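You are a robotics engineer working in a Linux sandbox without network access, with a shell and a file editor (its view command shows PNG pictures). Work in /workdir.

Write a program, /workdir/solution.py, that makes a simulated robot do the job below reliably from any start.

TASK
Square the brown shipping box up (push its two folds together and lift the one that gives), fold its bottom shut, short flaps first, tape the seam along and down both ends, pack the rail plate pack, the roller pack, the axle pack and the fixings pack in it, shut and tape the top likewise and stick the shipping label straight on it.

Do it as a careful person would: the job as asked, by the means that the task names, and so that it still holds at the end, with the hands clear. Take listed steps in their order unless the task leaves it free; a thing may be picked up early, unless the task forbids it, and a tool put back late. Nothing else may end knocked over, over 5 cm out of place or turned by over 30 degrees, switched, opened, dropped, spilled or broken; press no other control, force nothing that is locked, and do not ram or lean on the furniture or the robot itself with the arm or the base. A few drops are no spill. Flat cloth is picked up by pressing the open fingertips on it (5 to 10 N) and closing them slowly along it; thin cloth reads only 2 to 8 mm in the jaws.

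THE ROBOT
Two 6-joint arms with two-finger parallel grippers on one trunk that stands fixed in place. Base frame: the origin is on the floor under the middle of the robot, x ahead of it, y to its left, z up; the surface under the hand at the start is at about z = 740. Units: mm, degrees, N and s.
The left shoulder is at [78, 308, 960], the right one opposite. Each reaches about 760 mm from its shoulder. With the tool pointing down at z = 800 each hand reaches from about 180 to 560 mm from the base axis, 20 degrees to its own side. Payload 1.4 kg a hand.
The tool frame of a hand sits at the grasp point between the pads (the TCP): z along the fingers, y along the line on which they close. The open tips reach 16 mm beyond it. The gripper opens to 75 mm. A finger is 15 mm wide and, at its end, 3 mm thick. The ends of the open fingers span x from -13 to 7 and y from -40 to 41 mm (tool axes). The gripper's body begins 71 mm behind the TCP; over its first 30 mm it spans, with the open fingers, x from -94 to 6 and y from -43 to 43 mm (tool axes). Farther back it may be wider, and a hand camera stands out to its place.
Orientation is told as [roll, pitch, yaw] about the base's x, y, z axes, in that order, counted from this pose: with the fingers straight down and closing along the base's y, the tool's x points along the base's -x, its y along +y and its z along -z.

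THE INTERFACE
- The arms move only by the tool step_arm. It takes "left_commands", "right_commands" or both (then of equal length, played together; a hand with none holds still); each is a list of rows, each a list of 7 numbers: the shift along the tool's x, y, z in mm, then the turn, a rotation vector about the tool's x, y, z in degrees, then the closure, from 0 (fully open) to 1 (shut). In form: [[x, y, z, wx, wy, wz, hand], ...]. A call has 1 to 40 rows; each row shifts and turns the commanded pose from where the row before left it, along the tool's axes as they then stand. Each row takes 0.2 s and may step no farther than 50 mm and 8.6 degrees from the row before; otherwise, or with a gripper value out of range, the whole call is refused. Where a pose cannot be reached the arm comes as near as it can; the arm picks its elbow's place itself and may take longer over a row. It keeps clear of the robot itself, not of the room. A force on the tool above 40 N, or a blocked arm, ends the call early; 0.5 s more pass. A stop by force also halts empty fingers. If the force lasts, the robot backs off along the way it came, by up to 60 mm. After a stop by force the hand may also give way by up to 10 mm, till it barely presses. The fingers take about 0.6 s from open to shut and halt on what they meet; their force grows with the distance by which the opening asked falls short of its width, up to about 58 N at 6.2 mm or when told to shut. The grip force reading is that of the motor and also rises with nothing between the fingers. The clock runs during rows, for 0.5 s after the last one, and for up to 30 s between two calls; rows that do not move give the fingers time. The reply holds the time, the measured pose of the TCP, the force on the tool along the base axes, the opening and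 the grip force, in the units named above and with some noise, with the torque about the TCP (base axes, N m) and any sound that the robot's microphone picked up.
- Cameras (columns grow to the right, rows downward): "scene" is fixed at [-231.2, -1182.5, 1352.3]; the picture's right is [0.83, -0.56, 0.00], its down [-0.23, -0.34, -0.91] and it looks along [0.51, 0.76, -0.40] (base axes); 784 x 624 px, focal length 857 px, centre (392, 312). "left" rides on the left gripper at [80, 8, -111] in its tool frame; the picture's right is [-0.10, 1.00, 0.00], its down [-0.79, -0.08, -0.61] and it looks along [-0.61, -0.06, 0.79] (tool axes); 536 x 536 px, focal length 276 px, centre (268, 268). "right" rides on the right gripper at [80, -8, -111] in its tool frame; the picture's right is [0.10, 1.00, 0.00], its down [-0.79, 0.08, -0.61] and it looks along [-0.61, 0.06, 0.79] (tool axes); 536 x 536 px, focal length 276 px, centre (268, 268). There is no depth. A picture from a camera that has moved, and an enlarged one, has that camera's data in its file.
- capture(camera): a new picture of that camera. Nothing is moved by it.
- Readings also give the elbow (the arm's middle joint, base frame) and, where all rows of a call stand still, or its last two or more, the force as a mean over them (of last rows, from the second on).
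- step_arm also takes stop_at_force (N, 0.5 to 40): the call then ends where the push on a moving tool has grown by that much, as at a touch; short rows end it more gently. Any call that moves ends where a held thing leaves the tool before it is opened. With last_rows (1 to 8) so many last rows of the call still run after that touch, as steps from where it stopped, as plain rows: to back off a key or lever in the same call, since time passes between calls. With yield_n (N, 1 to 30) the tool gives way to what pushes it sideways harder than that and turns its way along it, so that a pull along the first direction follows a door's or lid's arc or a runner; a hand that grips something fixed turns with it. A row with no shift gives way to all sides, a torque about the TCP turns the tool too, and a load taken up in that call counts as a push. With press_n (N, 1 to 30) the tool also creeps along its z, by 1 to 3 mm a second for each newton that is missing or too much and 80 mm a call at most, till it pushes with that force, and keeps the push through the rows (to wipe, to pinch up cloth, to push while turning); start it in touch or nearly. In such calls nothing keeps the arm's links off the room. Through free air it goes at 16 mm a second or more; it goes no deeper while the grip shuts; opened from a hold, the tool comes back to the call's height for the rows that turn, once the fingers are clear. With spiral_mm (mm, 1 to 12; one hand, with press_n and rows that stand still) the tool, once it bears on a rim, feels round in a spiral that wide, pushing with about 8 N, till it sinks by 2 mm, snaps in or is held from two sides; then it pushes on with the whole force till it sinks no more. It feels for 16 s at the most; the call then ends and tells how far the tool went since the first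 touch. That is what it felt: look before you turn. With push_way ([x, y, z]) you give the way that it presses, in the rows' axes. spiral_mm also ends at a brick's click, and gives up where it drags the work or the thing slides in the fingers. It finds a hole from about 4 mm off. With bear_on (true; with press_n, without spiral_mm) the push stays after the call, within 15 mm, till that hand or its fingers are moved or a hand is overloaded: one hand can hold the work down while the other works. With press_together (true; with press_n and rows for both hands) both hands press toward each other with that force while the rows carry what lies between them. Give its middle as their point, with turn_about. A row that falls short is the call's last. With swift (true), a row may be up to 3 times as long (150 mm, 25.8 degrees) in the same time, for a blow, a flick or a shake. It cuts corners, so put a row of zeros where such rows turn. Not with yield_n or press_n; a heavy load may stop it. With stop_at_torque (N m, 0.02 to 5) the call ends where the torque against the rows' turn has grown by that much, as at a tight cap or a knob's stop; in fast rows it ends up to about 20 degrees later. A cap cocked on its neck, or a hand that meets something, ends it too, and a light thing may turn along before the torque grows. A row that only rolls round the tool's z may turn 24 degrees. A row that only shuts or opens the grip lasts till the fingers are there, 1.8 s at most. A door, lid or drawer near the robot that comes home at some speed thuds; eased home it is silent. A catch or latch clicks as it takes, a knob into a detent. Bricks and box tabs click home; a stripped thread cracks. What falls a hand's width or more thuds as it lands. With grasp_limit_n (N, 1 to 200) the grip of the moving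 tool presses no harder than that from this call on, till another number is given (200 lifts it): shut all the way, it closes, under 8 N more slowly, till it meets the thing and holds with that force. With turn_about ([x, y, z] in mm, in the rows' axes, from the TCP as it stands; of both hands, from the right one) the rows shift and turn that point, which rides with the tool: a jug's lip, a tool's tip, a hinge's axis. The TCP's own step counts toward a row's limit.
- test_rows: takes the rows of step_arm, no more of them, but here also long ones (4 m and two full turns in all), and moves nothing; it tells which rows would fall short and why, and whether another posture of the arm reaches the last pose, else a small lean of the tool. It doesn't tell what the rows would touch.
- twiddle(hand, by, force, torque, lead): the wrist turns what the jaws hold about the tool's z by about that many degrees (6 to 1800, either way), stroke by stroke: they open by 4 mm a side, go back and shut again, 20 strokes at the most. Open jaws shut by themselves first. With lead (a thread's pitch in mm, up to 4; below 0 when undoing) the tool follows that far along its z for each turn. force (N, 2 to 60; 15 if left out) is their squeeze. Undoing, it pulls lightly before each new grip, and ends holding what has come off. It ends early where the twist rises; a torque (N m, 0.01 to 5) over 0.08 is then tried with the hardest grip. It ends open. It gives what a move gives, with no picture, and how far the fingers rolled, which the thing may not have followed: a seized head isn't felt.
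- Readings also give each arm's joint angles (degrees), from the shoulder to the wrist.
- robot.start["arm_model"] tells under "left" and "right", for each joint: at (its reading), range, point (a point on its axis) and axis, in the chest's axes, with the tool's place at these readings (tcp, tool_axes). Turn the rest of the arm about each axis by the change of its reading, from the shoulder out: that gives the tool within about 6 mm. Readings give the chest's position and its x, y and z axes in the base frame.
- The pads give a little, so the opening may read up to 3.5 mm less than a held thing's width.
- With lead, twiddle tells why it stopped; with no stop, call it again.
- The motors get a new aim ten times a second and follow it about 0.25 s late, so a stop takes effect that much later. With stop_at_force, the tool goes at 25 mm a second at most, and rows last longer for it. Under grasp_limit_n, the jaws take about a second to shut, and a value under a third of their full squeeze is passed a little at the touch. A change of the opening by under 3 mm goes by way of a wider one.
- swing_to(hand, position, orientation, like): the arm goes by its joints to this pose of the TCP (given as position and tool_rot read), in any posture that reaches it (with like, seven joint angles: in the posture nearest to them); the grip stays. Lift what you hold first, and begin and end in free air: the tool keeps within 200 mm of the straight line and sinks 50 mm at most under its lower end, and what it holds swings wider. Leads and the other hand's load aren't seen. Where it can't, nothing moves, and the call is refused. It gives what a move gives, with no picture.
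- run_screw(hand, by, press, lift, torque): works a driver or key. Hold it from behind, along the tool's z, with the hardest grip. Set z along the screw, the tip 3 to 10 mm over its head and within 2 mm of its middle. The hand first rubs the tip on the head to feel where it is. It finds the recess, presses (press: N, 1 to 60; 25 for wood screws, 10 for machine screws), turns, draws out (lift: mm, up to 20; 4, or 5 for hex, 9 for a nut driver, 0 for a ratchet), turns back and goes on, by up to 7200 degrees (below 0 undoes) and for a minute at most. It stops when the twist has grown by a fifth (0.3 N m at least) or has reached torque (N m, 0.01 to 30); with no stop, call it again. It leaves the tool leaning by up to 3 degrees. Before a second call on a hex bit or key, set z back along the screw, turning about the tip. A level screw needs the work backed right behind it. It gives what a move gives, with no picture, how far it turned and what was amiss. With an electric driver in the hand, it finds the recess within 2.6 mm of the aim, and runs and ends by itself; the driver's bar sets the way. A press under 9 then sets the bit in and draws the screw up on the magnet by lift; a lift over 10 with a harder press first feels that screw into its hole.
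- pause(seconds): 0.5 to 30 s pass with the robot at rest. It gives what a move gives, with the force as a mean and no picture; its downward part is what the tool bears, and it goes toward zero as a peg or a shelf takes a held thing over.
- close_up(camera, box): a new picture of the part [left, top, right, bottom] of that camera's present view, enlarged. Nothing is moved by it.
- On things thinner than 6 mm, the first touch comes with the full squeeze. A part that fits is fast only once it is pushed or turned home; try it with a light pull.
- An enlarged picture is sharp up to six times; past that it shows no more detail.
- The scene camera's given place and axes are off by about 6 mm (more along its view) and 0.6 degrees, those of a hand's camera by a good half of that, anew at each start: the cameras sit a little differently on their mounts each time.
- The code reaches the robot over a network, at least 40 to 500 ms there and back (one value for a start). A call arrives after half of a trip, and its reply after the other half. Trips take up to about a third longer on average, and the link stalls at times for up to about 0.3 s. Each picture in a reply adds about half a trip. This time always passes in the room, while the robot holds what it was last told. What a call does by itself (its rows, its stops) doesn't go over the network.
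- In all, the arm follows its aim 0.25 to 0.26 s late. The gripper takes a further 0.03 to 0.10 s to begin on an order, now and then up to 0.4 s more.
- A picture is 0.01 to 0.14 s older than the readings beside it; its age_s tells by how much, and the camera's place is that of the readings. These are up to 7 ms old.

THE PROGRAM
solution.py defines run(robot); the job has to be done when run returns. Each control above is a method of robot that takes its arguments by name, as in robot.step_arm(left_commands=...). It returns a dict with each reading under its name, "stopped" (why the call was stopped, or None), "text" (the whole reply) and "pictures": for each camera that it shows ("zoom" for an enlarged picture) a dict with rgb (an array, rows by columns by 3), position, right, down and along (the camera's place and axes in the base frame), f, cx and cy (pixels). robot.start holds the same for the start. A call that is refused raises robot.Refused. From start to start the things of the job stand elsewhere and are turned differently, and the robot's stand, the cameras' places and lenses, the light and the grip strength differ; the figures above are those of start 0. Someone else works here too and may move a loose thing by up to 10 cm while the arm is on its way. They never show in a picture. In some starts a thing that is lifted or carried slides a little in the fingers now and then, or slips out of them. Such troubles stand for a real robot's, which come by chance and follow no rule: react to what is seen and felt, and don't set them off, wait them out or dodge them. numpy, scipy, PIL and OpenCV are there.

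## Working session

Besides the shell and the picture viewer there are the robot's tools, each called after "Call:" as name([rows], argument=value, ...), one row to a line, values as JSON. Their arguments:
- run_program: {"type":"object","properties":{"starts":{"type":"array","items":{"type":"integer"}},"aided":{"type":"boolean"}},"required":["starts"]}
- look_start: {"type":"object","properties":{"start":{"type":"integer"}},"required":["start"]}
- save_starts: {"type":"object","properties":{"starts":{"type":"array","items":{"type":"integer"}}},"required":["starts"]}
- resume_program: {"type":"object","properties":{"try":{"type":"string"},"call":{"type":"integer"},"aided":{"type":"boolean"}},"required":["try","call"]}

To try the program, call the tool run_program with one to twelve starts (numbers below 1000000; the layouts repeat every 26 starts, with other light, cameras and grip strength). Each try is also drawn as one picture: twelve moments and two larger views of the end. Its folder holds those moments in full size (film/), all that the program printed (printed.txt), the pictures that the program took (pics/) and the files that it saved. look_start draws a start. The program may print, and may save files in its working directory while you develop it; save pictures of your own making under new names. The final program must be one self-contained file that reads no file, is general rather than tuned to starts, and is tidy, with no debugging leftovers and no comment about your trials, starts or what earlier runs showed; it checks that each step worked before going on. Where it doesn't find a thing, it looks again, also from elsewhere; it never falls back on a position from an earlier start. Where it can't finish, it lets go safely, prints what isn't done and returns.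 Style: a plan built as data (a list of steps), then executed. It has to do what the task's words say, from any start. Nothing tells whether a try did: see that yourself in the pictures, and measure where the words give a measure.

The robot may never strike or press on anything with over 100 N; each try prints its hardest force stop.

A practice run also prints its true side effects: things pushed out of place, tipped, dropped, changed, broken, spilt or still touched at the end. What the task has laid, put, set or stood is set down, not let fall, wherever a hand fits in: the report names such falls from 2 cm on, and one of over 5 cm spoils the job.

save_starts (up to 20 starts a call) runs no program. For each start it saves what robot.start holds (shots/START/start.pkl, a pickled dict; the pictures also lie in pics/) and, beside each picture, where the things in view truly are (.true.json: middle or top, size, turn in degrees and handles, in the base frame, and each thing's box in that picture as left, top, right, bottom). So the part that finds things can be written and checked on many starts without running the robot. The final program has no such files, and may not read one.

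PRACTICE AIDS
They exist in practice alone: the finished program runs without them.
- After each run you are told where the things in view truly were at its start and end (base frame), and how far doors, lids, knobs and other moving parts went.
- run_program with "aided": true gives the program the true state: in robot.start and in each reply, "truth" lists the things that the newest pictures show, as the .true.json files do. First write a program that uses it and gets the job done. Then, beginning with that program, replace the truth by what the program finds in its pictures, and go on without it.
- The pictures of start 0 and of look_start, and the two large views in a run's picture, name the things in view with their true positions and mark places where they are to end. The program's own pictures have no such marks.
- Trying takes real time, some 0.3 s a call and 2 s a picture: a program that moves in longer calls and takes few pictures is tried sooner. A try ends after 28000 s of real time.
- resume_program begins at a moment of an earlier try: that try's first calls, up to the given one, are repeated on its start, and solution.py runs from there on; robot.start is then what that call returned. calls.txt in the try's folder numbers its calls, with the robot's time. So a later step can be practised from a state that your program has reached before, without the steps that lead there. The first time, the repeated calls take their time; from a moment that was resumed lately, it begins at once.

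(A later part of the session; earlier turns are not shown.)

Call:
run_program(starts=[43,44,45,46,47,49,50,51,64,67], aided=true)

```text
start 43: the program ran to its end; ended at 2113 s after 1016 calls; force stops 0; side effects: order front top is still touched; order gun is still touched; picture: runs/061_start43/film.png
truly, at the start (base frame, mm): brown shipping box middle [499.0, -127.0, 742.0], turned -83.0 degrees; rail plate pack middle [566.0, 79.0, 754.0], turned -166.0 degrees; brown shipping box inside top [454.0, -133.0, 828.0], turned -83.0 degrees; roller pack middle [503.0, 189.0, 755.0], turned -130.0 degrees; axle pack middle [515.0, 297.0, 751.0], turned -52.0 degrees; fixings pack middle [619.0, 277.0, 757.0], turned 107.0 degrees; shipping label middle [726.0, 42.0, 815.0], turned -83.0 degrees; brown shipping box left bottom flap middle [405.0, -103.0, 749.0], turned to 0.0 degrees (shut 90.0, open 0.0); brown shipping box front bottom flap middle [405.0, -138.0, 742.0], turned to 0.0 degrees (shut 90.0, open 0.0); brown shipping box left wall middle [494.0, -93.0, 749.0], turned to 2.0 degrees (shut 90.0, open 0.0); brown shipping box back bottom flap middle [425.0, -307.0, 752.0], turned to 0.0 degrees (shut 90.0, open 0.0); brown shipping box left top flap middle [584.0, -82.0, 749.0], turned to 0.0 degrees (shut 90.0, open 0.0); brown shipping box right bottom flap middle [433.0, -342.0, 745.0], turned to -0.0 degrees (shut 90.0, open 0.0); brown shipping box back wall middle [518.0, -296.0, 752.0], turned to 178.0 degrees (shut 90.0, open 0.0); brown shipping box front top flap middle [592.0, -116.0, 742.0], turned to 0.0 degrees (shut 90.0, open 0.0); brown shipping box right wall middle [523.0, -331.0, 745.0], turned to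 2.0 degrees (shut 90.0, open 0.0)
truly, at the end (base frame, mm): brown shipping box middle [527.0, -101.0, 792.0], turned -61.0 degrees; shipping label middle [726.0, 42.0, 815.0], turned -83.0 degrees; brown shipping box left top flap middle [414.0, -75.0, 839.0], turned to 89.9 degrees (shut 90.0, open 0.0); red tape gun middle [339.0, 63.0, 972.0], turned -59.0 degrees; brown shipping box left wall middle [393.0, -37.0, 792.0], turned to 89.3 degrees (shut 90.0, open 0.0); brown shipping box front top flap middle [490.0, -122.0, 843.0], turned to 90.2 degrees (shut 90.0, open 0.0); brown shipping box back top flap middle [414.0, -166.0, 843.0], turned to 90.2 degrees (shut 90.0, open 0.0); brown shipping box right top flap middle [489.0, -213.0, 839.0], turned to 89.9 degrees (shut 90.0, open 0.0); brown shipping box back bottom flap middle [414.0, -166.0, 742.0], turned to 90.0 degrees (shut 90.0, open 0.0); brown shipping box back wall middle [376.0, -187.0, 792.0], turned to 90.7 degrees (shut 90.0, open 0.0); brown shipping box right wall middle [510.0, -251.0, 792.0], turned to 89.3 degrees (shut 90.0, open 0.0); label feeder middle [752.0, 45.0, 777.0], turned -83.0 degrees
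truly, parts that move: brown shipping box left bottom flap turns from 90 (shut) to 0 (open) degrees: 0 at the start, 0 to 154.7 on the way, 89.7 at the end; brown shipping box front bottom flap turns from 90 (shut) to 0 (open) degrees: 0 at the start, -1.5 to 90.4 on the way, 90 at the end; brown shipping box left wall turns from 90 (shut) to 0 (open) degrees: 2 at the start, 2 to 112.1 on the way, 89.3 at the end; brown shipping box back bottom flap turns from 90 (shut) to 0 (open) degrees: 0 at the start, -1.5 to 90.3 on the way, 90 at the end; brown shipping box left top flap turns from 90 (shut) to 0 (open) degrees: 0 at the start, 0 to 137.1 on the way, 89.9 at the end; brown shipping box right bottom flap turns from 90 (shut) to 0 (open) degrees: -0 at the start, -0 to 151.9 on the way, 89.7 at the end; brown shipping box back wall turns from 90 (shut) to 0 (open) degrees: 178 at the start, 46.6 to 178 on the way, 90.7 at the end; brown shipping box front top flap turns from 90 (shut) to 0 (open) degrees: 0 at the start, -2.2 to 90.3 on the way, 90.2 at the end

start 44: the program ran to its end; ended at 1394 s after 774 calls; force stops 0; side effects: none; picture: runs/061_start44/film.png
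truly, at the start (base frame, mm): rail plate pack middle [295.0, 25.0, 754.0], turned 0.0 degrees; brown shipping box inside top [300.0, -165.0, 828.0], turned -90.0 degrees; roller pack middle [456.0, 224.0, 755.0], turned 56.0 degrees; axle pack middle [543.0, -68.0, 751.0], turned -125.0 degrees; fixings pack middle [317.0, 204.0, 757.0], turned 149.0 degrees; shipping label middle [520.0, 70.0, 815.0], turned -90.0 degrees; brown shipping box left wall middle [345.0, -130.0, 749.0], turned to 2.0 degrees (shut 90.0, open 0.0); brown shipping box left top flap middle [435.0, -130.0, 749.0], turned to 0.0 degrees (shut 90.0, open 0.0); brown shipping box front top flap middle [439.0, -165.0, 742.0], turned to 0.0 degrees (shut 90.0, open 0.0); brown shipping box left bottom flap middle [255.0, -130.0, 749.0], turned to 0.0 degrees (shut 90.0, open 0.0); brown shipping box front bottom flap middle [251.0, -165.0, 742.0], turned to 0.0 degrees (shut 90.0, open 0.0); brown shipping box back wall middle [345.0, -335.0, 752.0], turned to 178.0 degrees (shut 90.0, open 0.0); brown shipping box back top flap middle [439.0, -335.0, 752.0], turned to 0.0 degrees (shut 90.0, open 0.0); brown shipping box back bottom flap middle [251.0, -335.0, 752.0], turned to 0.0 degrees (shut 90.0, open 0.0); brown shipping box right wall middle [345.0, -370.0, 745.0], turned to 2.0 degrees (shut 90.0, open 0.0); brown shipping box right bottom flap middle [255.0, -370.0, 745.0], turned to -0.0 degrees (shut 90.0, open 0.0)
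truly, at the end (base frame, mm): brown shipping box middle [440.0, -81.0, 792.0], turned -56.0 degrees; shipping label middle [520.0, 70.0, 815.0], turned -90.0 degrees; brown shipping box back top flap middle [294.0, -176.0, 886.0], turned to -0.1 degrees (shut 90.0, open 0.0); brown shipping box right top flap middle [413.0, -193.0, 844.0], turned to 83.2 degrees (shut 90.0, open 0.0); brown shipping box right wall middle [436.0, -229.0, 792.0], turned to 91.4 degrees (shut 90.0, open 0.0); red tape gun middle [389.0, -596.0, 769.0], turned 19.0 degrees; brown shipping box back wall middle [294.0, -176.0, 792.0], turned to 88.6 degrees (shut 90.0, open 0.0); brown shipping box left top flap middle [320.0, -62.0, 854.0], turned to 70.5 degrees (shut 90.0, open 0.0); brown shipping box front top flap middle [439.0, -82.0, 886.0], turned to 1.4 degrees (shut 90.0, open 0.0); brown shipping box right bottom flap middle [412.0, -192.0, 745.0], turned to 89.7 degrees (shut 90.0, open 0.0); brown shipping box left wall middle [298.0, -28.0, 792.0], turned to 91.4 degrees (shut 90.0, open 0.0); label feeder middle [546.0, 70.0, 777.0], turned -90.0 degrees; brown shipping box back bottom flap middle [330.0, -151.0, 742.0], turned to 90.0 degrees (shut 90.0, open 0.0)
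truly, parts that move: brown shipping box left wall turns from 90 (shut) to 0 (open) degrees: 2 at the start, 2 to 132.6 on the way, 91.4 at the end; brown shipping box left top flap turns from 90 (shut) to 0 (open) degrees: 0 at the start, -4.1 to 73.7 on the way, 70.5 at the end; brown shipping box front top flap turns from 90 (shut) to 0 (open) degrees: 0 at the start, -3.9 to 13.8 on the way, 1.4 at the end; brown shipping box left bottom flap turns from 90 (shut) to 0 (open) degrees: 0 at the start, 0 to 154.4 on the way, 89.7 at the end; brown shipping box front bottom flap turns from 90 (shut) to 0 (open) degrees: 0 at the start, -1.5 to 90.4 on the way, 90 at the end; brown shipping box back wall turns from 90 (shut) to 0 (open) degrees: 178 at the start, 47.4 to 178 on the way, 88.6 at the end; brown shipping box back top flap turns from 90 (shut) to 0 (open) degrees: 0 at the start, -0.1 to 7.5 on the way, -0.1 at the end; brown shipping box back bottom flap turns from 90 (shut) to 0 (open) degrees: 0 at the start, -1.5 to 90.3 on the way, 90 at the end

start 45: the program ran to its end; ended at 1181 s after 563 calls; force stops 0; side effects: none; picture: runs/061_start45/film.png
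truly, at the start (base frame, mm): brown shipping box middle [495.0, -165.0, 742.0], turned -90.0 degrees; rail plate pack middle [466.0, 56.0, 754.0], turned -139.0 degrees; brown shipping box inside top [450.0, -165.0, 828.0], turned -90.0 degrees; roller pack middle [584.0, 218.0, 755.0], turned 150.0 degrees; axle pack middle [428.0, 258.0, 751.0], turned 18.0 degrees; fixings pack middle [353.0, 27.0, 757.0], turned -92.0 degrees; shipping label middle [670.0, 70.0, 815.0], turned -90.0 degrees; brown shipping box left bottom flap middle [405.0, -130.0, 749.0], turned to 0.0 degrees (shut 90.0, open 0.0); brown shipping box front bottom flap middle [401.0, -165.0, 742.0], turned to 0.0 degrees (shut 90.0, open 0.0); brown shipping box left wall middle [495.0, -130.0, 749.0], turned to 2.0 degrees (shut 90.0, open 0.0); brown shipping box back bottom flap middle [401.0, -335.0, 752.0], turned to 0.0 degrees (shut 90.0, open 0.0); brown shipping box right bottom flap middle [405.0, -370.0, 745.0], turned to -0.0 degrees (shut 90.0, open 0.0); brown shipping box back wall middle [495.0, -335.0, 752.0], turned to 178.0 degrees (shut 90.0, open 0.0); brown shipping box left top flap middle [585.0, -130.0, 749.0], turned to 0.0 degrees (shut 90.0, open 0.0); brown shipping box front top flap middle [589.0, -165.0, 742.0], turned to 0.0 degrees (shut 90.0, open 0.0); brown shipping box right wall middle [495.0, -370.0, 745.0], turned to 2.0 degrees (shut 90.0, open 0.0)
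truly, at the end (base frame, mm): brown shipping box middle [471.0, -102.0, 792.0], turned -58.0 degrees; shipping label middle [354.0, -167.0, 845.0], turned -148.0 degrees; brown shipping box right top flap middle [439.0, -216.0, 839.0], turned to 89.9 degrees (shut 90.0, open 0.0); brown shipping box back top flap middle [361.0, -173.0, 843.0], turned to 90.2 degrees (shut 90.0, open 0.0); brown shipping box right wall middle [462.0, -252.0, 792.0], turned to 89.3 degrees (shut 90.0, open 0.0); brown shipping box back wall middle [325.0, -196.0, 792.0], turned to 90.7 degrees (shut 90.0, open 0.0); brown shipping box front top flap middle [434.0, -125.0, 843.0], turned to 90.2 degrees (shut 90.0, open 0.0); brown shipping box left top flap middle [356.0, -82.0, 839.0], turned to 89.9 degrees (shut 90.0, open 0.0); red tape gun middle [520.0, -588.0, 769.0], turned 11.0 degrees; brown shipping box back bottom flap middle [361.0, -173.0, 742.0], turned to 90.0 degrees (shut 90.0, open 0.0); brown shipping box left wall middle [333.0, -46.0, 792.0], turned to 89.3 degrees (shut 90.0, open 0.0)
truly, parts that move: brown shipping box left bottom flap turns from 90 (shut) to 0 (open) degrees: 0 at the start, 0 to 153.4 on the way, 89.7 at the end; brown shipping box front bottom flap turns from 90 (shut) to 0 (open) degrees: 0 at the start, -1.5 to 90.4 on the way, 90 at the end; brown shipping box left wall turns from 90 (shut) to 0 (open) degrees: 2 at the start, 2 to 133.4 on the way, 89.3 at the end; brown shipping box back bottom flap turns from 90 (shut) to 0 (open) degrees: 0 at the start, -1.5 to 90.3 on the way, 90 at the end; brown shipping box right bottom flap turns from 90 (shut) to 0 (open) degrees: -0 at the start, -0 to 151.1 on the way, 89.7 at the end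; brown shipping box back wall turns from 90 (shut) to 0 (open) degrees: 178 at the start, 46.6 to 178 on the way, 90.7 at the end; brown shipping box left top flap turns from 90 (shut) to 0 (open) degrees: 0 at the start, 0 to 137.1 on the way, 89.9 at the end; brown shipping box front top flap turns from 90 (shut) to 0 (open) degrees: 0 at the start, -4.2 to 90.3 on the way, 90.2 at the end

start 46: the program ran to its end; ended at 219 s after 104 calls; force stops 2, the hardest at 61 N; side effects: order plates is still touched; order axles is still touched; picture: runs/061_start46/film.png
truly, at the start (base frame, mm): brown shipping box middle [513.0, -197.0, 742.0], turned -91.0 degrees; rail plate pack middle [435.0, -27.0, 754.0], turned -176.0 degrees; brown shipping box inside top [468.0, -197.0, 828.0], turned -91.0 degrees; roller pack middle [408.0, 117.0, 755.0], turned -87.0 degrees; axle pack middle [668.0, 134.0, 751.0], turned -26.0 degrees; fixings pack middle [505.0, 78.0, 757.0], turned 142.0 degrees; shipping label middle [692.0, -60.0, 815.0], turned -91.0 degrees; brown shipping box front bottom flap middle [419.0, -196.0, 742.0], turned to 0.0 degrees (shut 90.0, open 0.0); brown shipping box left bottom flap middle [423.0, -161.0, 749.0], turned to 0.0 degrees (shut 90.0, open 0.0); brown shipping box back bottom flap middle [417.0, -366.0, 752.0], turned to 0.0 degrees (shut 90.0, open 0.0); brown shipping box right bottom flap middle [421.0, -401.0, 745.0], turned to -0.0 degrees (shut 90.0, open 0.0); brown shipping box left wall middle [513.0, -162.0, 749.0], turned to 2.0 degrees (shut 90.0, open 0.0); brown shipping box back wall middle [511.0, -367.0, 752.0], turned to 178.0 degrees (shut 90.0, open 0.0); brown shipping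 box right wall middle [511.0, -402.0, 745.0], turned to 2.0 degrees (shut 90.0, open 0.0); brown shipping box left top flap middle [603.0, -163.0, 749.0], turned to 0.0 degrees (shut 90.0, open 0.0); brown shipping box front top flap middle [607.0, -198.0, 742.0], turned to 0.0 degrees (shut 90.0, open 0.0)
truly, at the end (base frame, mm): rail plate pack middle [470.0, 355.0, 754.0], turned -172.0 degrees; brown shipping box inside top [468.0, -197.0, 828.0], turned -91.0 degrees; roller pack middle [393.0, 266.0, 755.0], turned -6.0 degrees; axle pack middle [570.0, 351.0, 849.0], turned 6.0 degrees; fixings pack middle [504.0, 79.0, 757.0], turned 142.0 degrees; shipping label middle [692.0, -60.0, 815.0], turned -91.0 degrees; brown shipping box back bottom flap middle [417.0, -366.0, 752.0], turned to 0.0 degrees (shut 90.0, open 0.0); brown shipping box right bottom flap middle [421.0, -401.0, 745.0], turned to -0.0 degrees (shut 90.0, open 0.0); brown shipping box back wall middle [511.0, -367.0, 752.0], turned to 178.0 degrees (shut 90.0, open 0.0); brown shipping box right wall middle [511.0, -402.0, 745.0], turned to 2.0 degrees (shut 90.0, open 0.0); brown shipping box front bottom flap middle [419.0, -196.0, 742.0], turned to 0.0 degrees (shut 90.0, open 0.0); label feeder middle [718.0, -60.0, 777.0], turned -91.0 degrees
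truly, parts that move: brown shipping box front bottom flap turns from 90 (shut) to 0 (open) degrees: 0 at the start, 0 to 0 on the way, 0 at the end; brown shipping box left bottom flap turns from 90 (shut) to 0 (open) degrees: 0 at the start, 0 to 0 on the way, 0 at the end; brown shipping box back bottom flap turns from 90 (shut) to 0 (open) degrees: 0 at the start, 0 to 0 on the way, 0 at the end; brown shipping box right bottom flap turns from 90 (shut) to 0 (open) degrees: -0 at the start, -0 to -0 on the way, -0 at the end; brown shipping box left wall turns from 90 (shut) to 0 (open) degrees: 2 at the start, 2 to 2 on the way, 2 at the end; brown shipping box back wall turns from 90 (shut) to 0 (open) degrees: 178 at the start, 178 to 178 on the way, 178 at the end; brown shipping box right wall turns from 90 (shut) to 0 (open) degrees: 2 at the start, 2 to 2 on the way, 2 at the end; brown shipping box left top flap turns from 90 (shut) to 0 (open) degrees: 0 at the start, 0 to 0 on the way, 0 at the end

start 47: the program ran to its end; ended at 793 s after 376 calls; force stops 1, the hardest at 40 N; side effects: none; picture: runs/061_start47/film.png
truly, at the start (base frame, mm): rail plate pack middle [451.0, 241.0, 754.0], turned -11.0 degrees; brown shipping box inside top [443.0, -144.0, 828.0], turned -63.0 degrees; roller pack middle [717.0, 240.0, 755.0], turned -25.0 degrees; axle pack middle [542.0, 134.0, 751.0], turned -54.0 degrees; fixings pack middle [421.0, 83.0, 757.0], turned 36.0 degrees; shipping label middle [693.0, 100.0, 815.0], turned -100.0 degrees; brown shipping box left bottom flap middle [387.0, -133.0, 749.0], turned to 0.0 degrees (shut 90.0, open 0.0); brown shipping box front bottom flap middle [399.0, -166.0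, 742.0], turned to 0.0 degrees (shut 90.0, open 0.0); brown shipping box left wall middle [466.0, -92.0, 749.0], turned to 2.0 degrees (shut 90.0, open 0.0); brown shipping box back bottom flap middle [477.0, -317.0, 752.0], turned to 0.0 degrees (shut 90.0, open 0.0); brown shipping box left top flap middle [546.0, -50.0, 749.0], turned to 0.0 degrees (shut 90.0, open 0.0); brown shipping box front top flap middle [566.0, -80.0, 742.0], turned to 0.0 degrees (shut 90.0, open 0.0); brown shipping box right bottom flap middle [497.0, -346.0, 745.0], turned to -0.0 degrees (shut 90.0, open 0.0); brown shipping box back wall middle [561.0, -274.0, 752.0], turned to 178.0 degrees (shut 90.0, open 0.0); brown shipping box right wall middle [577.0, -305.0, 745.0], turned to 2.0 degrees (shut 90.0, open 0.0); brown shipping box back top flap middle [644.0, -231.0, 752.0], turned to 0.0 degrees (shut 90.0, open 0.0)
truly, at the end (base frame, mm): brown shipping box middle [395.0, -15.0, 915.0], turned -85.0 degrees; rail plate pack middle [451.0, 241.0, 754.0], turned -11.0 degrees; roller pack middle [717.0, 240.0, 755.0], turned -25.0 degrees; axle pack middle [373.0, 367.0, 751.0], turned 11.0 degrees; fixings pack middle [456.0, 367.0, 757.0], turned 9.0 degrees; shipping label middle [693.0, 100.0, 815.0], turned -100.0 degrees; brown shipping box left wall middle [385.0, 103.0, 828.0], turned to 87.7 degrees (shut 90.0, open 0.0); brown shipping box left top flap middle [296.0, 95.0, 828.0], turned to 0.4 degrees (shut 90.0, open 0.0); brown shipping box front top flap middle [302.0, -23.0, 915.0], turned to 0.5 degrees (shut 90.0, open 0.0); brown shipping box front bottom flap middle [445.0, -11.0, 872.0], turned to 90.1 degrees (shut 90.0, open 0.0); red tape gun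 middle [458.0, -489.0, 769.0], turned 40.0 degrees; brown shipping box right top flap middle [316.0, -147.0, 829.0], turned to 0.5 degrees (shut 90.0, open 0.0); brown shipping box right wall middle [405.0, -140.0, 828.0], turned to 87.7 degrees (shut 90.0, open 0.0); brown shipping box back bottom flap middle [446.0, -17.0, 785.0], turned to 90.1 degrees (shut 90.0, open 0.0); brown shipping box right bottom flap middle [448.0, -93.0, 827.0], turned to 90.2 degrees (shut 90.0, open 0.0)
truly, parts that move: brown shipping box left bottom flap turns from 90 (shut) to 0 (open) degrees: 0 at the start, 0 to 150.9 on the way, 89.9 at the end; brown shipping box front bottom flap turns from 90 (shut) to 0 (open) degrees: 0 at the start, 0 to 90.3 on the way, 90.1 at the end; brown shipping box left wall turns from 90 (shut) to 0 (open) degrees: 2 at the start, 2 to 135 on the way, 87.7 at the end; brown shipping box back bottom flap turns from 90 (shut) to 0 (open) degrees: 0 at the start, 0 to 90.3 on the way, 90.1 at the end; brown shipping box left top flap turns from 90 (shut) to 0 (open) degrees: 0 at the start, 0 to 1.2 on the way, 0.4 at the end; brown shipping box front top flap turns from 90 (shut) to 0 (open) degrees: 0 at the start, -2.6 to 2.3 on the way, 0.5 at the end; brown shipping box right bottom flap turns from 90 (shut) to 0 (open) degrees: -0 at the start, -0 to 151.1 on the way, 90.2 at the end; brown shipping box back wall turns from 90 (shut) to 0 (open) degrees: 178 at the start, 45 to 178 on the way, 92.3 at the end

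start 49: the program ran to its end; ended at 180 s after 86 calls; force stops 0; side effects: order axles is still touched; picture: runs/061_start49/film.png
truly, at the start (base frame, mm): rail plate pack middle [459.0, 122.0, 754.0], turned 1.0 degrees; brown shipping box inside top [326.0, -260.0, 828.0], turned -83.0 degrees; roller pack middle [395.0, -57.0, 755.0], turned 72.0 degrees; axle pack middle [634.0, -212.0, 751.0], turned -79.0 degrees; fixings pack middle [374.0, 208.0, 757.0], turned 175.0 degrees; shipping label middle [521.0, 4.0, 815.0], turned -87.0 degrees; brown shipping box left bottom flap middle [277.0, -231.0, 749.0], turned to 0.0 degrees (shut 90.0, open 0.0); brown shipping box front bottom flap middle [277.0, -267.0, 742.0], turned to 0.0 degrees (shut 90.0, open 0.0); brown shipping box left wall middle [366.0, -220.0, 749.0], turned to 2.0 degrees (shut 90.0, open 0.0); brown shipping box back bottom flap middle [299.0, -435.0, 752.0], turned to 0.0 degrees (shut 90.0, open 0.0); brown shipping box back wall middle [392.0, -423.0, 752.0], turned to 178.0 degrees (shut 90.0, open 0.0); brown shipping box left top flap middle [455.0, -208.0, 749.0], turned to 0.0 degrees (shut 90.0, open 0.0); brown shipping box front top flap middle [464.0, -243.0, 742.0], turned to 0.0 degrees (shut 90.0, open 0.0); brown shipping box right bottom flap middle [307.0, -469.0, 745.0], turned to -0.0 degrees (shut 90.0, open 0.0); brown shipping box right wall middle [397.0, -458.0, 745.0], turned to 2.0 degrees (shut 90.0, open 0.0); brown shipping box back top flap middle [485.0, -411.0, 752.0], turned to 0.0 degrees (shut 90.0, open 0.0)
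truly, at the end (base frame, mm): rail plate pack middle [387.0, 339.0, 754.0], turned 6.0 degrees; brown shipping box inside top [326.0, -260.0, 828.0], turned -83.0 degrees; roller pack middle [441.0, 268.0, 755.0], turned 175.0 degrees; axle pack middle [305.0, 120.0, 753.0], turned -10.0 degrees; fixings pack middle [374.0, 208.0, 757.0], turned 175.0 degrees; shipping label middle [521.0, 4.0, 815.0], turned -87.0 degrees; label feeder middle [547.0, 5.0, 777.0], turned -87.0 degrees; brown shipping box left wall middle [366.0, -220.0, 749.0], turned to 2.0 degrees (shut 90.0, open 0.0); brown shipping box left bottom flap middle [277.0, -231.0, 749.0], turned to 0.0 degrees (shut 90.0, open 0.0); brown shipping box left top flap middle [455.0, -208.0, 749.0], turned to 0.0 degrees (shut 90.0, open 0.0); brown shipping box front bottom flap middle [277.0, -267.0, 742.0], turned to 0.0 degrees (shut 90.0, open 0.0); brown shipping box front top flap middle [464.0, -243.0, 742.0], turned to 0.0 degrees (shut 90.0, open 0.0)
truly, parts that move: brown shipping box left bottom flap turns from 90 (shut) to 0 (open) degrees: 0 at the start, 0 to 0 on the way, 0 at the end; brown shipping box front bottom flap turns from 90 (shut) to 0 (open) degrees: 0 at the start, 0 to 0 on the way, 0 at the end; brown shipping box left wall turns from 90 (shut) to 0 (open) degrees: 2 at the start, 2 to 2 on the way, 2 at the end; brown shipping box back bottom flap turns from 90 (shut) to 0 (open) degrees: 0 at the start, 0 to 0 on the way, 0 at the end; brown shipping box back wall turns from 90 (shut) to 0 (open) degrees: 178 at the start, 178 to 178 on the way, 178 at the end; brown shipping box left top flap turns from 90 (shut) to 0 (open) degrees: 0 at the start, 0 to 0 on the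 way, 0 at the end; brown shipping box front top flap turns from 90 (shut) to 0 (open) degrees: 0 at the start, 0 to 0 on the way, 0 at the end; brown shipping box right bottom flap turns from 90 (shut) to 0 (open) degrees: -0 at the start, -0 to -0 on the way, -0 at the end

start 50: the program ran to its end; ended at 1052 s after 545 calls; force stops 0; side effects: none; picture: runs/061_start50/film.png
truly, at the start (base frame, mm): rail plate pack middle [432.0, 3.0, 754.0], turned 6.0 degrees; brown shipping box inside top [351.0, -189.0, 828.0], turned -72.0 degrees; roller pack middle [521.0, 268.0, 755.0], turned -154.0 degrees; axle pack middle [486.0, 103.0, 751.0], turned -82.0 degrees; fixings pack middle [405.0, 198.0, 757.0], turned 130.0 degrees; shipping label middle [624.0, 65.0, 815.0], turned -84.0 degrees; brown shipping box left bottom flap middle [297.0, -170.0, 749.0], turned to 0.0 degrees (shut 90.0, open 0.0); brown shipping box front bottom flap middle [305.0, -205.0, 742.0], turned to 0.0 degrees (shut 90.0, open 0.0); brown shipping box left wall middle [383.0, -142.0, 749.0], turned to 2.0 degrees (shut 90.0, open 0.0); brown shipping box left top flap middle [468.0, -114.0, 749.0], turned to 0.0 degrees (shut 90.0, open 0.0); brown shipping box front top flap middle [483.0, -146.0, 742.0], turned to 0.0 degrees (shut 90.0, open 0.0); brown shipping box back bottom flap middle [358.0, -366.0, 752.0], turned to 0.0 degrees (shut 90.0, open 0.0); brown shipping box back wall middle [447.0, -336.0, 752.0], turned to 178.0 degrees (shut 90.0, open 0.0); brown shipping box right bottom flap middle [373.0, -398.0, 745.0], turned to -0.0 degrees (shut 90.0, open 0.0); brown shipping box right wall middle [458.0, -370.0, 745.0], turned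 to 2.0 degrees (shut 90.0, open 0.0); brown shipping box back top flap middle [536.0, -307.0, 752.0], turned to 0.0 degrees (shut 90.0, open 0.0)
truly, at the end (base frame, mm): brown shipping box middle [453.0, -99.0, 792.0], turned -58.0 degrees; shipping label middle [336.0, -166.0, 845.0], turned -148.0 degrees; brown shipping box right top flap middle [421.0, -212.0, 839.0], turned to 89.9 degrees (shut 90.0, open 0.0); brown shipping box back top flap middle [343.0, -169.0, 843.0], turned to 90.2 degrees (shut 90.0, open 0.0); brown shipping box right wall middle [444.0, -249.0, 792.0], turned to 89.4 degrees (shut 90.0, open 0.0); brown shipping box back wall middle [307.0, -192.0, 792.0], turned to 90.6 degrees (shut 90.0, open 0.0); brown shipping box front top flap middle [417.0, -122.0, 843.0], turned to 90.2 degrees (shut 90.0, open 0.0); red tape gun middle [467.0, -597.0, 769.0], turned 10.0 degrees; brown shipping box left top flap middle [339.0, -78.0, 839.0], turned to 89.9 degrees (shut 90.0, open 0.0); brown shipping box left wall middle [315.0, -42.0, 792.0], turned to 89.4 degrees (shut 90.0, open 0.0); brown shipping box back bottom flap middle [343.0, -169.0, 742.0], turned to 90.0 degrees (shut 90.0, open 0.0)
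truly, parts that move: brown shipping box left bottom flap turns from 90 (shut) to 0 (open) degrees: 0 at the start, 0 to 152.5 on the way, 89.7 at the end; brown shipping box front bottom flap turns from 90 (shut) to 0 (open) degrees: 0 at the start, -1.5 to 90.3 on the way, 90 at the end; brown shipping box left wall turns from 90 (shut) to 0 (open) degrees: 2 at the start, 2 to 132.8 on the way, 89.4 at the end; brown shipping box left top flap turns from 90 (shut) to 0 (open) degrees: 0 at the start, 0 to 137.2 on the way, 89.9 at the end; brown shipping box front top flap turns from 90 (shut) to 0 (open) degrees: 0 at the start, -4.2 to 90.3 on the way, 90.2 at the end; brown shipping box back bottom flap turns from 90 (shut) to 0 (open) degrees: 0 at the start, -1 to 90.4 on the way, 90 at the end; brown shipping box back wall turns from 90 (shut) to 0 (open) degrees: 178 at the start, 47.2 to 178 on the way, 90.6 at the end; brown shipping box right bottom flap turns from 90 (shut) to 0 (open) degrees: -0 at the start, -0 to 153.1 on the way, 89.7 at the end

start 51: the program ran to its end; ended at 981 s after 508 calls; force stops 0; side effects: none; picture: runs/061_start51/film.png
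truly, at the start (base frame, mm): rail plate pack middle [345.0, -25.0, 754.0], turned 0.0 degrees; brown shipping box inside top [350.0, -215.0, 828.0], turned -90.0 degrees; roller pack middle [312.0, 68.0, 755.0], turned -3.0 degrees; axle pack middle [482.0, 81.0, 751.0], turned -14.0 degrees; fixings pack middle [341.0, 200.0, 757.0], turned 5.0 degrees; shipping label middle [570.0, 20.0, 815.0], turned -90.0 degrees; brown shipping box front bottom flap middle [301.0, -215.0, 742.0], turned to 0.0 degrees (shut 90.0, open 0.0); brown shipping box left bottom flap middle [305.0, -180.0, 749.0], turned to 0.0 degrees (shut 90.0, open 0.0); brown shipping box left wall middle [395.0, -180.0, 749.0], turned to 2.0 degrees (shut 90.0, open 0.0); brown shipping box back bottom flap middle [301.0, -385.0, 752.0], turned to 0.0 degrees (shut 90.0, open 0.0); brown shipping box back wall middle [395.0, -385.0, 752.0], turned to 178.0 degrees (shut 90.0, open 0.0); brown shipping box front top flap middle [489.0, -215.0, 742.0], turned to 0.0 degrees (shut 90.0, open 0.0); brown shipping box left top flap middle [485.0, -180.0, 749.0], turned to 0.0 degrees (shut 90.0, open 0.0); brown shipping box right bottom flap middle [305.0, -420.0, 745.0], turned to -0.0 degrees (shut 90.0, open 0.0); brown shipping box right wall middle [395.0, -420.0, 745.0], turned to 2.0 degrees (shut 90.0, open 0.0); brown shipping box back top flap middle [489.0, -385.0, 752.0], turned to 0.0 degrees (shut 90.0, open 0.0)
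truly, at the end (base frame, mm): brown shipping box middle [461.0, -151.0, 792.0], turned -62.0 degrees; shipping label middle [336.0, -209.0, 845.0], turned -152.0 degrees; brown shipping box right top flap middle [422.0, -263.0, 839.0], turned to 89.9 degrees (shut 90.0, open 0.0); brown shipping box back top flap middle [347.0, -214.0, 843.0], turned to 90.1 degrees (shut 90.0, open 0.0); brown shipping box right wall middle [442.0, -301.0, 792.0], turned to 89.4 degrees (shut 90.0, open 0.0); brown shipping box back wall middle [309.0, -235.0, 792.0], turned to 90.6 degrees (shut 90.0, open 0.0); brown shipping box front top flap middle [423.0, -172.0, 843.0], turned to 90.1 degrees (shut 90.0, open 0.0); brown shipping box left top flap middle [348.0, -124.0, 839.0], turned to 89.9 degrees (shut 90.0, open 0.0); red tape gun middle [419.0, -649.0, 769.0], turned 11.0 degrees
truly, parts that move: brown shipping box front bottom flap turns from 90 (shut) to 0 (open) degrees: 0 at the start, -1.5 to 90.4 on the way, 90 at the end; brown shipping box left bottom flap turns from 90 (shut) to 0 (open) degrees: 0 at the start, 0 to 153.4 on the way, 89.7 at the end; brown shipping box left wall turns from 90 (shut) to 0 (open) degrees: 2 at the start, 2 to 132.7 on the way, 89.4 at the end; brown shipping box back bottom flap turns from 90 (shut) to 0 (open) degrees: 0 at the start, -1.5 to 90.3 on the way, 90 at the end; brown shipping box back wall turns from 90 (shut) to 0 (open) degrees: 178 at the start, 47.3 to 178 on the way, 90.6 at the end; brown shipping box front top flap turns from 90 (shut) to 0 (open) degrees: 0 at the start, -5.7 to 90.3 on the way, 90.1 at the end; brown shipping box left top flap turns from 90 (shut) to 0 (open) degrees: 0 at the start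, 0 to 137.1 on the way, 89.9 at the end; brown shipping box right bottom flap turns from 90 (shut) to 0 (open) degrees: -0 at the start, -0 to 149.3 on the way, 89.7 at the end

start 64: the program ran to its end; ended at 1277 s after 688 calls; force stops 0; side effects: none; picture: runs/061_start64/film.png
truly, at the start (base frame, mm): rail plate pack middle [352.0, 151.0, 754.0], turned -126.0 degrees; brown shipping box inside top [408.0, -290.0, 828.0], turned -84.0 degrees; roller pack middle [374.0, -76.0, 755.0], turned -114.0 degrees; axle pack middle [467.0, 166.0, 751.0], turned 61.0 degrees; fixings pack middle [565.0, 219.0, 757.0], turned 138.0 degrees; shipping label middle [509.0, 27.0, 815.0], turned -92.0 degrees; brown shipping box left bottom flap middle [359.0, -260.0, 749.0], turned to 0.0 degrees (shut 90.0, open 0.0); brown shipping box front bottom flap middle [359.0, -295.0, 742.0], turned to 0.0 degrees (shut 90.0, open 0.0); brown shipping box left wall middle [449.0, -251.0, 749.0], turned to 2.0 degrees (shut 90.0, open 0.0); brown shipping box left top flap middle [538.0, -242.0, 749.0], turned to 0.0 degrees (shut 90.0, open 0.0); brown shipping box back bottom flap middle [376.0, -464.0, 752.0], turned to 0.0 degrees (shut 90.0, open 0.0); brown shipping box back wall middle [470.0, -455.0, 752.0], turned to 178.0 degrees (shut 90.0, open 0.0); brown shipping box right bottom flap middle [384.0, -499.0, 745.0], turned to -0.0 degrees (shut 90.0, open 0.0); label feeder middle [535.0, 26.0, 777.0], turned -92.0 degrees; brown shipping box right wall middle [473.0, -490.0, 745.0], turned to 2.0 degrees (shut 90.0, open 0.0); brown shipping box back top flap middle [563.0, -445.0, 752.0], turned to 0.0 degrees (shut 90.0, open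 0.0)
truly, at the end (base frame, mm): brown shipping box middle [461.0, -156.0, 792.0], turned -61.0 degrees; shipping label middle [509.0, 27.0, 815.0], turned -92.0 degrees; brown shipping box right top flap middle [422.0, -267.0, 839.0], turned to 90.0 degrees (shut 90.0, open 0.0); brown shipping box back top flap middle [347.0, -220.0, 843.0], turned to 90.1 degrees (shut 90.0, open 0.0); brown shipping box right wall middle [443.0, -305.0, 792.0], turned to 89.4 degrees (shut 90.0, open 0.0); brown shipping box back wall middle [309.0, -241.0, 792.0], turned to 90.6 degrees (shut 90.0, open 0.0); brown shipping box front top flap middle [423.0, -177.0, 843.0], turned to 90.2 degrees (shut 90.0, open 0.0); red tape gun middle [466.0, -497.0, 769.0], turned 40.0 degrees; brown shipping box left top flap middle [347.0, -129.0, 839.0], turned to 90.0 degrees (shut 90.0, open 0.0); label feeder middle [535.0, 26.0, 777.0], turned -92.0 degrees
truly, parts that move: brown shipping box left bottom flap turns from 90 (shut) to 0 (open) degrees: 0 at the start, 0 to 153.8 on the way, 89.7 at the end; brown shipping box front bottom flap turns from 90 (shut) to 0 (open) degrees: 0 at the start, -1.5 to 90.4 on the way, 90 at the end; brown shipping box left wall turns from 90 (shut) to 0 (open) degrees: 2 at the start, 2 to 132.4 on the way, 89.4 at the end; brown shipping box left top flap turns from 90 (shut) to 0 (open) degrees: 0 at the start, 0 to 137.1 on the way, 90 at the end; brown shipping box back bottom flap turns from 90 (shut) to 0 (open) degrees: 0 at the start, -1.4 to 90.4 on the way, 90 at the end; brown shipping box back wall turns from 90 (shut) to 0 (open) degrees: 178 at the start, 47.6 to 178 on the way, 90.6 at the end; brown shipping box right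 bottom flap turns from 90 (shut) to 0 (open) degrees: -0 at the start, -0 to 151.4 on the way, 89.7 at the end; brown shipping box right wall turns from 90 (shut) to 0 (open) degrees: 2 at the start, 2 to 132.4 on the way, 89.4 at the end

start 67: the program ran to its end; ended at 1016 s after 537 calls; force stops 0; side effects: order gun is still touched; order front top is still touched; picture: runs/061_start67/film.png
truly, at the start (base frame, mm): rail plate pack middle [569.0, 78.0, 754.0], turned 4.0 degrees; brown shipping box inside top [478.0, -85.0, 828.0], turned -96.0 degrees; roller pack middle [471.0, 159.0, 755.0], turned -2.0 degrees; axle pack middle [487.0, 263.0, 751.0], turned 147.0 degrees; fixings pack middle [581.0, 176.0, 757.0], turned 175.0 degrees; shipping label middle [743.0, 169.0, 815.0], turned -89.0 degrees; brown shipping box front bottom flap middle [429.0, -79.0, 742.0], turned to 0.0 degrees (shut 90.0, open 0.0); brown shipping box left bottom flap middle [437.0, -45.0, 749.0], turned to 0.0 degrees (shut 90.0, open 0.0); brown shipping box back bottom flap middle [410.0, -248.0, 752.0], turned to 0.0 degrees (shut 90.0, open 0.0); brown shipping box right bottom flap middle [410.0, -283.0, 745.0], turned to -0.0 degrees (shut 90.0, open 0.0); brown shipping box left wall middle [526.0, -55.0, 749.0], turned to 2.0 degrees (shut 90.0, open 0.0); brown shipping box back wall middle [503.0, -258.0, 752.0], turned to 178.0 degrees (shut 90.0, open 0.0); brown shipping box right wall middle [499.0, -294.0, 745.0], turned to 2.0 degrees (shut 90.0, open 0.0); brown shipping box left top flap middle [616.0, -65.0, 749.0], turned to 0.0 degrees (shut 90.0, open 0.0); brown shipping box front top flap middle [615.0, -100.0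, 742.0], turned to 0.0 degrees (shut 90.0, open 0.0); brown shipping box back top flap middle [597.0, -269.0, 752.0], turned to 0.0 degrees (shut 90.0, open 0.0)
truly, at the end (base frame, mm): brown shipping box middle [557.0, -82.0, 792.0], turned -58.0 degrees; shipping label middle [743.0, 169.0, 815.0], turned -89.0 degrees; brown shipping box left top flap middle [442.0, -61.0, 839.0], turned to 89.9 degrees (shut 90.0, open 0.0); red tape gun middle [359.0, 66.0, 993.0], turned -60.0 degrees; brown shipping box left wall middle [419.0, -25.0, 792.0], turned to 89.5 degrees (shut 90.0, open 0.0); brown shipping box front top flap middle [520.0, -105.0, 843.0], turned to 90.2 degrees (shut 90.0, open 0.0); brown shipping box back top flap middle [447.0, -152.0, 843.0], turned to 90.2 degrees (shut 90.0, open 0.0); brown shipping box right top flap middle [525.0, -195.0, 839.0], turned to 89.9 degrees (shut 90.0, open 0.0); brown shipping box back wall middle [410.0, -175.0, 792.0], turned to 90.5 degrees (shut 90.0, open 0.0); brown shipping box right bottom flap middle [525.0, -195.0, 745.0], turned to 89.7 degrees (shut 90.0, open 0.0); brown shipping box right wall middle [548.0, -232.0, 792.0], turned to 89.5 degrees (shut 90.0, open 0.0); label feeder middle [769.0, 170.0, 777.0], turned -89.0 degrees
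truly, parts that move: brown shipping box front bottom flap turns from 90 (shut) to 0 (open) degrees: 0 at the start, 0 to 90.4 on the way, 90 at the end; brown shipping box left bottom flap turns from 90 (shut) to 0 (open) degrees: 0 at the start, 0 to 152.8 on the way, 89.7 at the end; brown shipping box back bottom flap turns from 90 (shut) to 0 (open) degrees: 0 at the start, 0 to 90.3 on the way, 90 at the end; brown shipping box right bottom flap turns from 90 (shut) to 0 (open) degrees: -0 at the start, -0 to 151.7 on the way, 89.7 at the end; brown shipping box left wall turns from 90 (shut) to 0 (open) degrees: 2 at the start, 2 to 135 on the way, 89.5 at the end; brown shipping box back wall turns from 90 (shut) to 0 (open) degrees: 178 at the start, 45 to 178 on the way, 90.5 at the end; brown shipping box right wall turns from 90 (shut) to 0 (open) degrees: 2 at the start, 2 to 135 on the way, 89.5 at the end; brown shipping box left top flap turns from 90 (shut) to 0 (open) degrees: 0 at the start, -0.1 to 137.1 on the way, 89.9 at the end
```

```bash
cd /workdir; cat dev/sum.py | head -30; python3 dev/sum.py 061 14
```

```text
# summary of a run: troubles, bad sightings, last step.  python3 dev/sum.py 058 [N lines]
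import sys,glob,re
for d in sorted(glob.glob('/workdir/runs/%s*'%sys.argv[1])):
    L=open(d+'/log.txt').read().splitlines(); out=[]; step=''; seen={}
    for l in L:
        m=re.search(r'err (-?\d+),(-?\d+),(-?\d+)',l); h=re.search(r'in_hand +\w+ (\S+) (\S+)$',l)
        if ' == ' in l: step=l; continue
        bad='!!' in l or 'CRASH' in l or 'NONE' in l or 'Error' in l or (m and max(abs(int(x)) for x in m.groups())>7) or (h and 'NONE' not in l and max(abs(int(x)) for x in ','.join(h.groups()).split(','))>5)
        c=re.search(r'choose \w+ (-?\d+)',l)
        if bad or (c and int(c.group(1))<0):
            l=re.sub(r'\(the readings are.*measured one|; the commanded pose is now the measured one|Trouble: ','',l); l=re.sub(r'(Not done: [^;]*);.*',r'\1',l); l=re.sub(' +',' ',l)
            key=re.sub(r'[-\d.]+','',l); seen[key]=seen.get(key,0)+1
            if seen[key]<=2: out.append(l[:170])
    print('##',d.split('/')[-1],step); print('\n'.join(out[:int((sys.argv+[12])[2])]))
## 061_start43 2112 == let_go (2627)
629 !! the fold has not risen with the fingers @square_box>raise_to
727 !! stopped in row 1 (left hand): the held thing left the tool @square_box>clear_work_place>set_pack_aside>travel>move
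1435 !! the tape does not run along the whole seam and down both ends @tape_seam
1599 in_hand rail 4,-1,-2 0,15,0
1927 !! the far flap does not fold @fold_long_flaps>push_long_flap
2052 in_hand gun -6,0,-2 0,-1,0
2110 !! text right hand out of reach, approached as far as the arm can: row 7 (row 7: the arm would meet the other arm; short by 4.0 mm and 0.0 degrees)
2110 !! a pose was out of reach @tape_seam>roll_tape_on>move
2112 !! text right hand out of reach, approached as far as the arm can: row 1 (row 1: the arm would meet the other arm; short by 26.0 mm and 4.0 degrees)
2112 !! a pose was out of reach @let_go>move
2113 !! a pose was out of reach @let_go>move
2113 !! Not done: tape the top
## 061_start44 1394 == see_gun (1879)
409 !! sound travel heard: thud
409 !! stopped in row 7 (right hand): the held thing left the tool @tape_seam>roll_tape_on>travel>move
582 !! the tape does not run along the whole seam and down both ends @tape_seam
1126 !! the far flap does not fold @fold_long_flaps>push_long_flap
1177 !! the far flap does not fold @fold_long_flaps>push_long_flap
1394 !! Not done: fold the top's long flaps
## 061_start45 1173 == hands_clear (1535)
260 box 2 T1 392,-29,-88 s0 0,0,0,0 err 3,-8,-1 q0.24/29.0 W84 b0/0/0/? t0/0/0/?
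612 box 2 NONE q0.37/4.8 []
1180 !! The box is packed, taped and labelled. 
## 061_start46 215 == let_go (454)
118 !! stopped in row 8 (left hand): the held thing left the tool @clear_work_place>set_pack_aside>travel>move
208 in_hand axle 1,0,7 0,-27,0
211 !! stopped in row 6 (left hand): the force on the tool passed its limit at 61 N @clear_work_place>set_pack_aside>release_pack>move
215 !! stopped in row 4 (left hand): the force on the tool passed its limit at 57 N @let_go>release_pack>move
219 !! a hand is held back by something @let_go>release_pack>settle
219 !! Not done: move the packs out of the way
## 061_start47 793 == see_pack fixings (1169)
100 !! the axle pack is no longer where it was @clear_work_place>set_pack_aside>take_pack
139 pack 2 axle 380,364,11 err 8,-1,0 q1.00/1.7
163 pack 2 fixi 463,363,9 err 8,-1,0 q1.00/1.6
177 !! stopped in row 7 (left hand): the force on the tool passed its limit at 40 N @square_box>squeeze>move
252 !! text right hand out of reach, approached as far as the arm can: row 17 (row 17: joint 4 at its end (1 is at the shoulder); short by 7.0 mm and 0.0 degrees)
252 !! a pose was out of reach @square_box>move
661 box 3 T2 405,-18,-75 s-1 0,0,0,0 err 10,3,10 q0.60/2.5 W87 b?/90/90/90 t0/0/0/0
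661 !! the box is no longer where it was @turn_box>carry_box>expect_box
686 box 2 NONE q0.62/4.1 []
686 box 3 NONE q0.52/2.6 []
686 !! the box is not to be seen @turn_box>carry_box>expect_box>see_box>seek
711 box 2 T2 405,-21,-76 s-2 0,0,0,0 err 11,0,9 q0.61/4.2 W87 b?/90/90/90 t0/0/0/0
711 !! the box is no longer where it was @turn_box>carry_box>expect_box
735 !! the box is not to be seen @turn_box>carry_box>expect_box>see_box>seek
## 061_start49 179 == let_go (387)
175 in_hand axle 3,0,1 0,24,0
177 !! a hand is held back by something @clear_work_place>set_pack_aside>release_pack>settle
179 !! why [q54,77,32,79,6,66 spare1 ball49:-3 vs 900,1500,370 other100] [q53,80,14,89,5,65 spare-6 ball45:35 vs 35,23,17 other73]
179 !! there is no free way for the right arm @let_go>travel
180 !! why [q54,78,31,79,6,66 spare0 ball49:0 vs 900,1500,370 other98] [q53,80,14,89,5,65 spare-6 ball45:35 vs 35,23,17 other73]
180 !! there is no free way for the right arm @let_go>travel
180 !! Not done: move the packs out of the way
## 061_start50 1045 == hands_clear (1462)
677 pack 2 fixi 341,185,129 err 0,-8,0 q1.00/2.2
677 !! the fixings pack is no longer where it was @put_in_box>set_pack_aside>take_pack
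1052 !! The box is packed, taped and labelled. 
## 061_start51 975 == hands_clear (1393)
981 !! The box is packed, taped and labelled. 
## 061_start64 1277 == see_gun (1768)
549 !! the tape does not run along the whole seam and down both ends @tape_seam
582 box 2 NONE q0.15/6.0 []
582 box 3 NONE q0.13/3.2 []
1223 feeder 2 491,5,87 err -12,-24,89 q0.65/3.9
1223 !! the label is no longer where it was @stick_label>peel_label
1230 !! there is no place with room for this @stick_label>first_with_room
1240 !! there is no place with room for this @stick_label>first_with_room
1277 !! Not done: stick the label on
## 061_start67 1015 == let_go (1456)
230 box 3 T1 447,-31,-91 s-5 0,0,0,0 err 1,-10,-1 q0.32/1.7 W87 b0/0/0/0 t0/0/?/?
243 box 3 T1 443,-29,-91 s-2 0,0,0,0 err -4,-9,0 q0.76/1.4 W87 b0/0/0/0 t0/0/?/?
606 in_hand roll -1,0,2 0,-6,0
813 !! stopped in row 3 (left hand): the arm was blocked (hand on something outside) @fold_long_flaps>push_long_flap>move
817 !! text left hand out of reach, approached as far as the arm can: row 11 (row 11: joint 4 at its end (1 is at the shoulder); short by 13.0 mm and 1.0 degrees)
817 !! a pose was out of reach @let_go>hands_clear>travel>move
860 !! the far flap does not fold @fold_long_flaps>push_long_flap
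883 box 2 NONE q0.03/24.0 []
1015 !! text right hand out of reach, approached as far as the arm can: row 9 (row 9: the arm would meet the other arm; short by 5.0 mm and 0.0 degrees)
1015 !! a pose was out of reach @tape_seam>roll_tape_on>move
1015 !! text right hand out of reach, approached as far as the arm can: row 1 (row 1: the arm would meet the other arm; short by 29.0 mm and 4.0 degrees)
1015 !! a pose was out of reach @let_go>move
1016 !! a pose was out of reach @let_go>move
1016 !! Not done: tape the top
```

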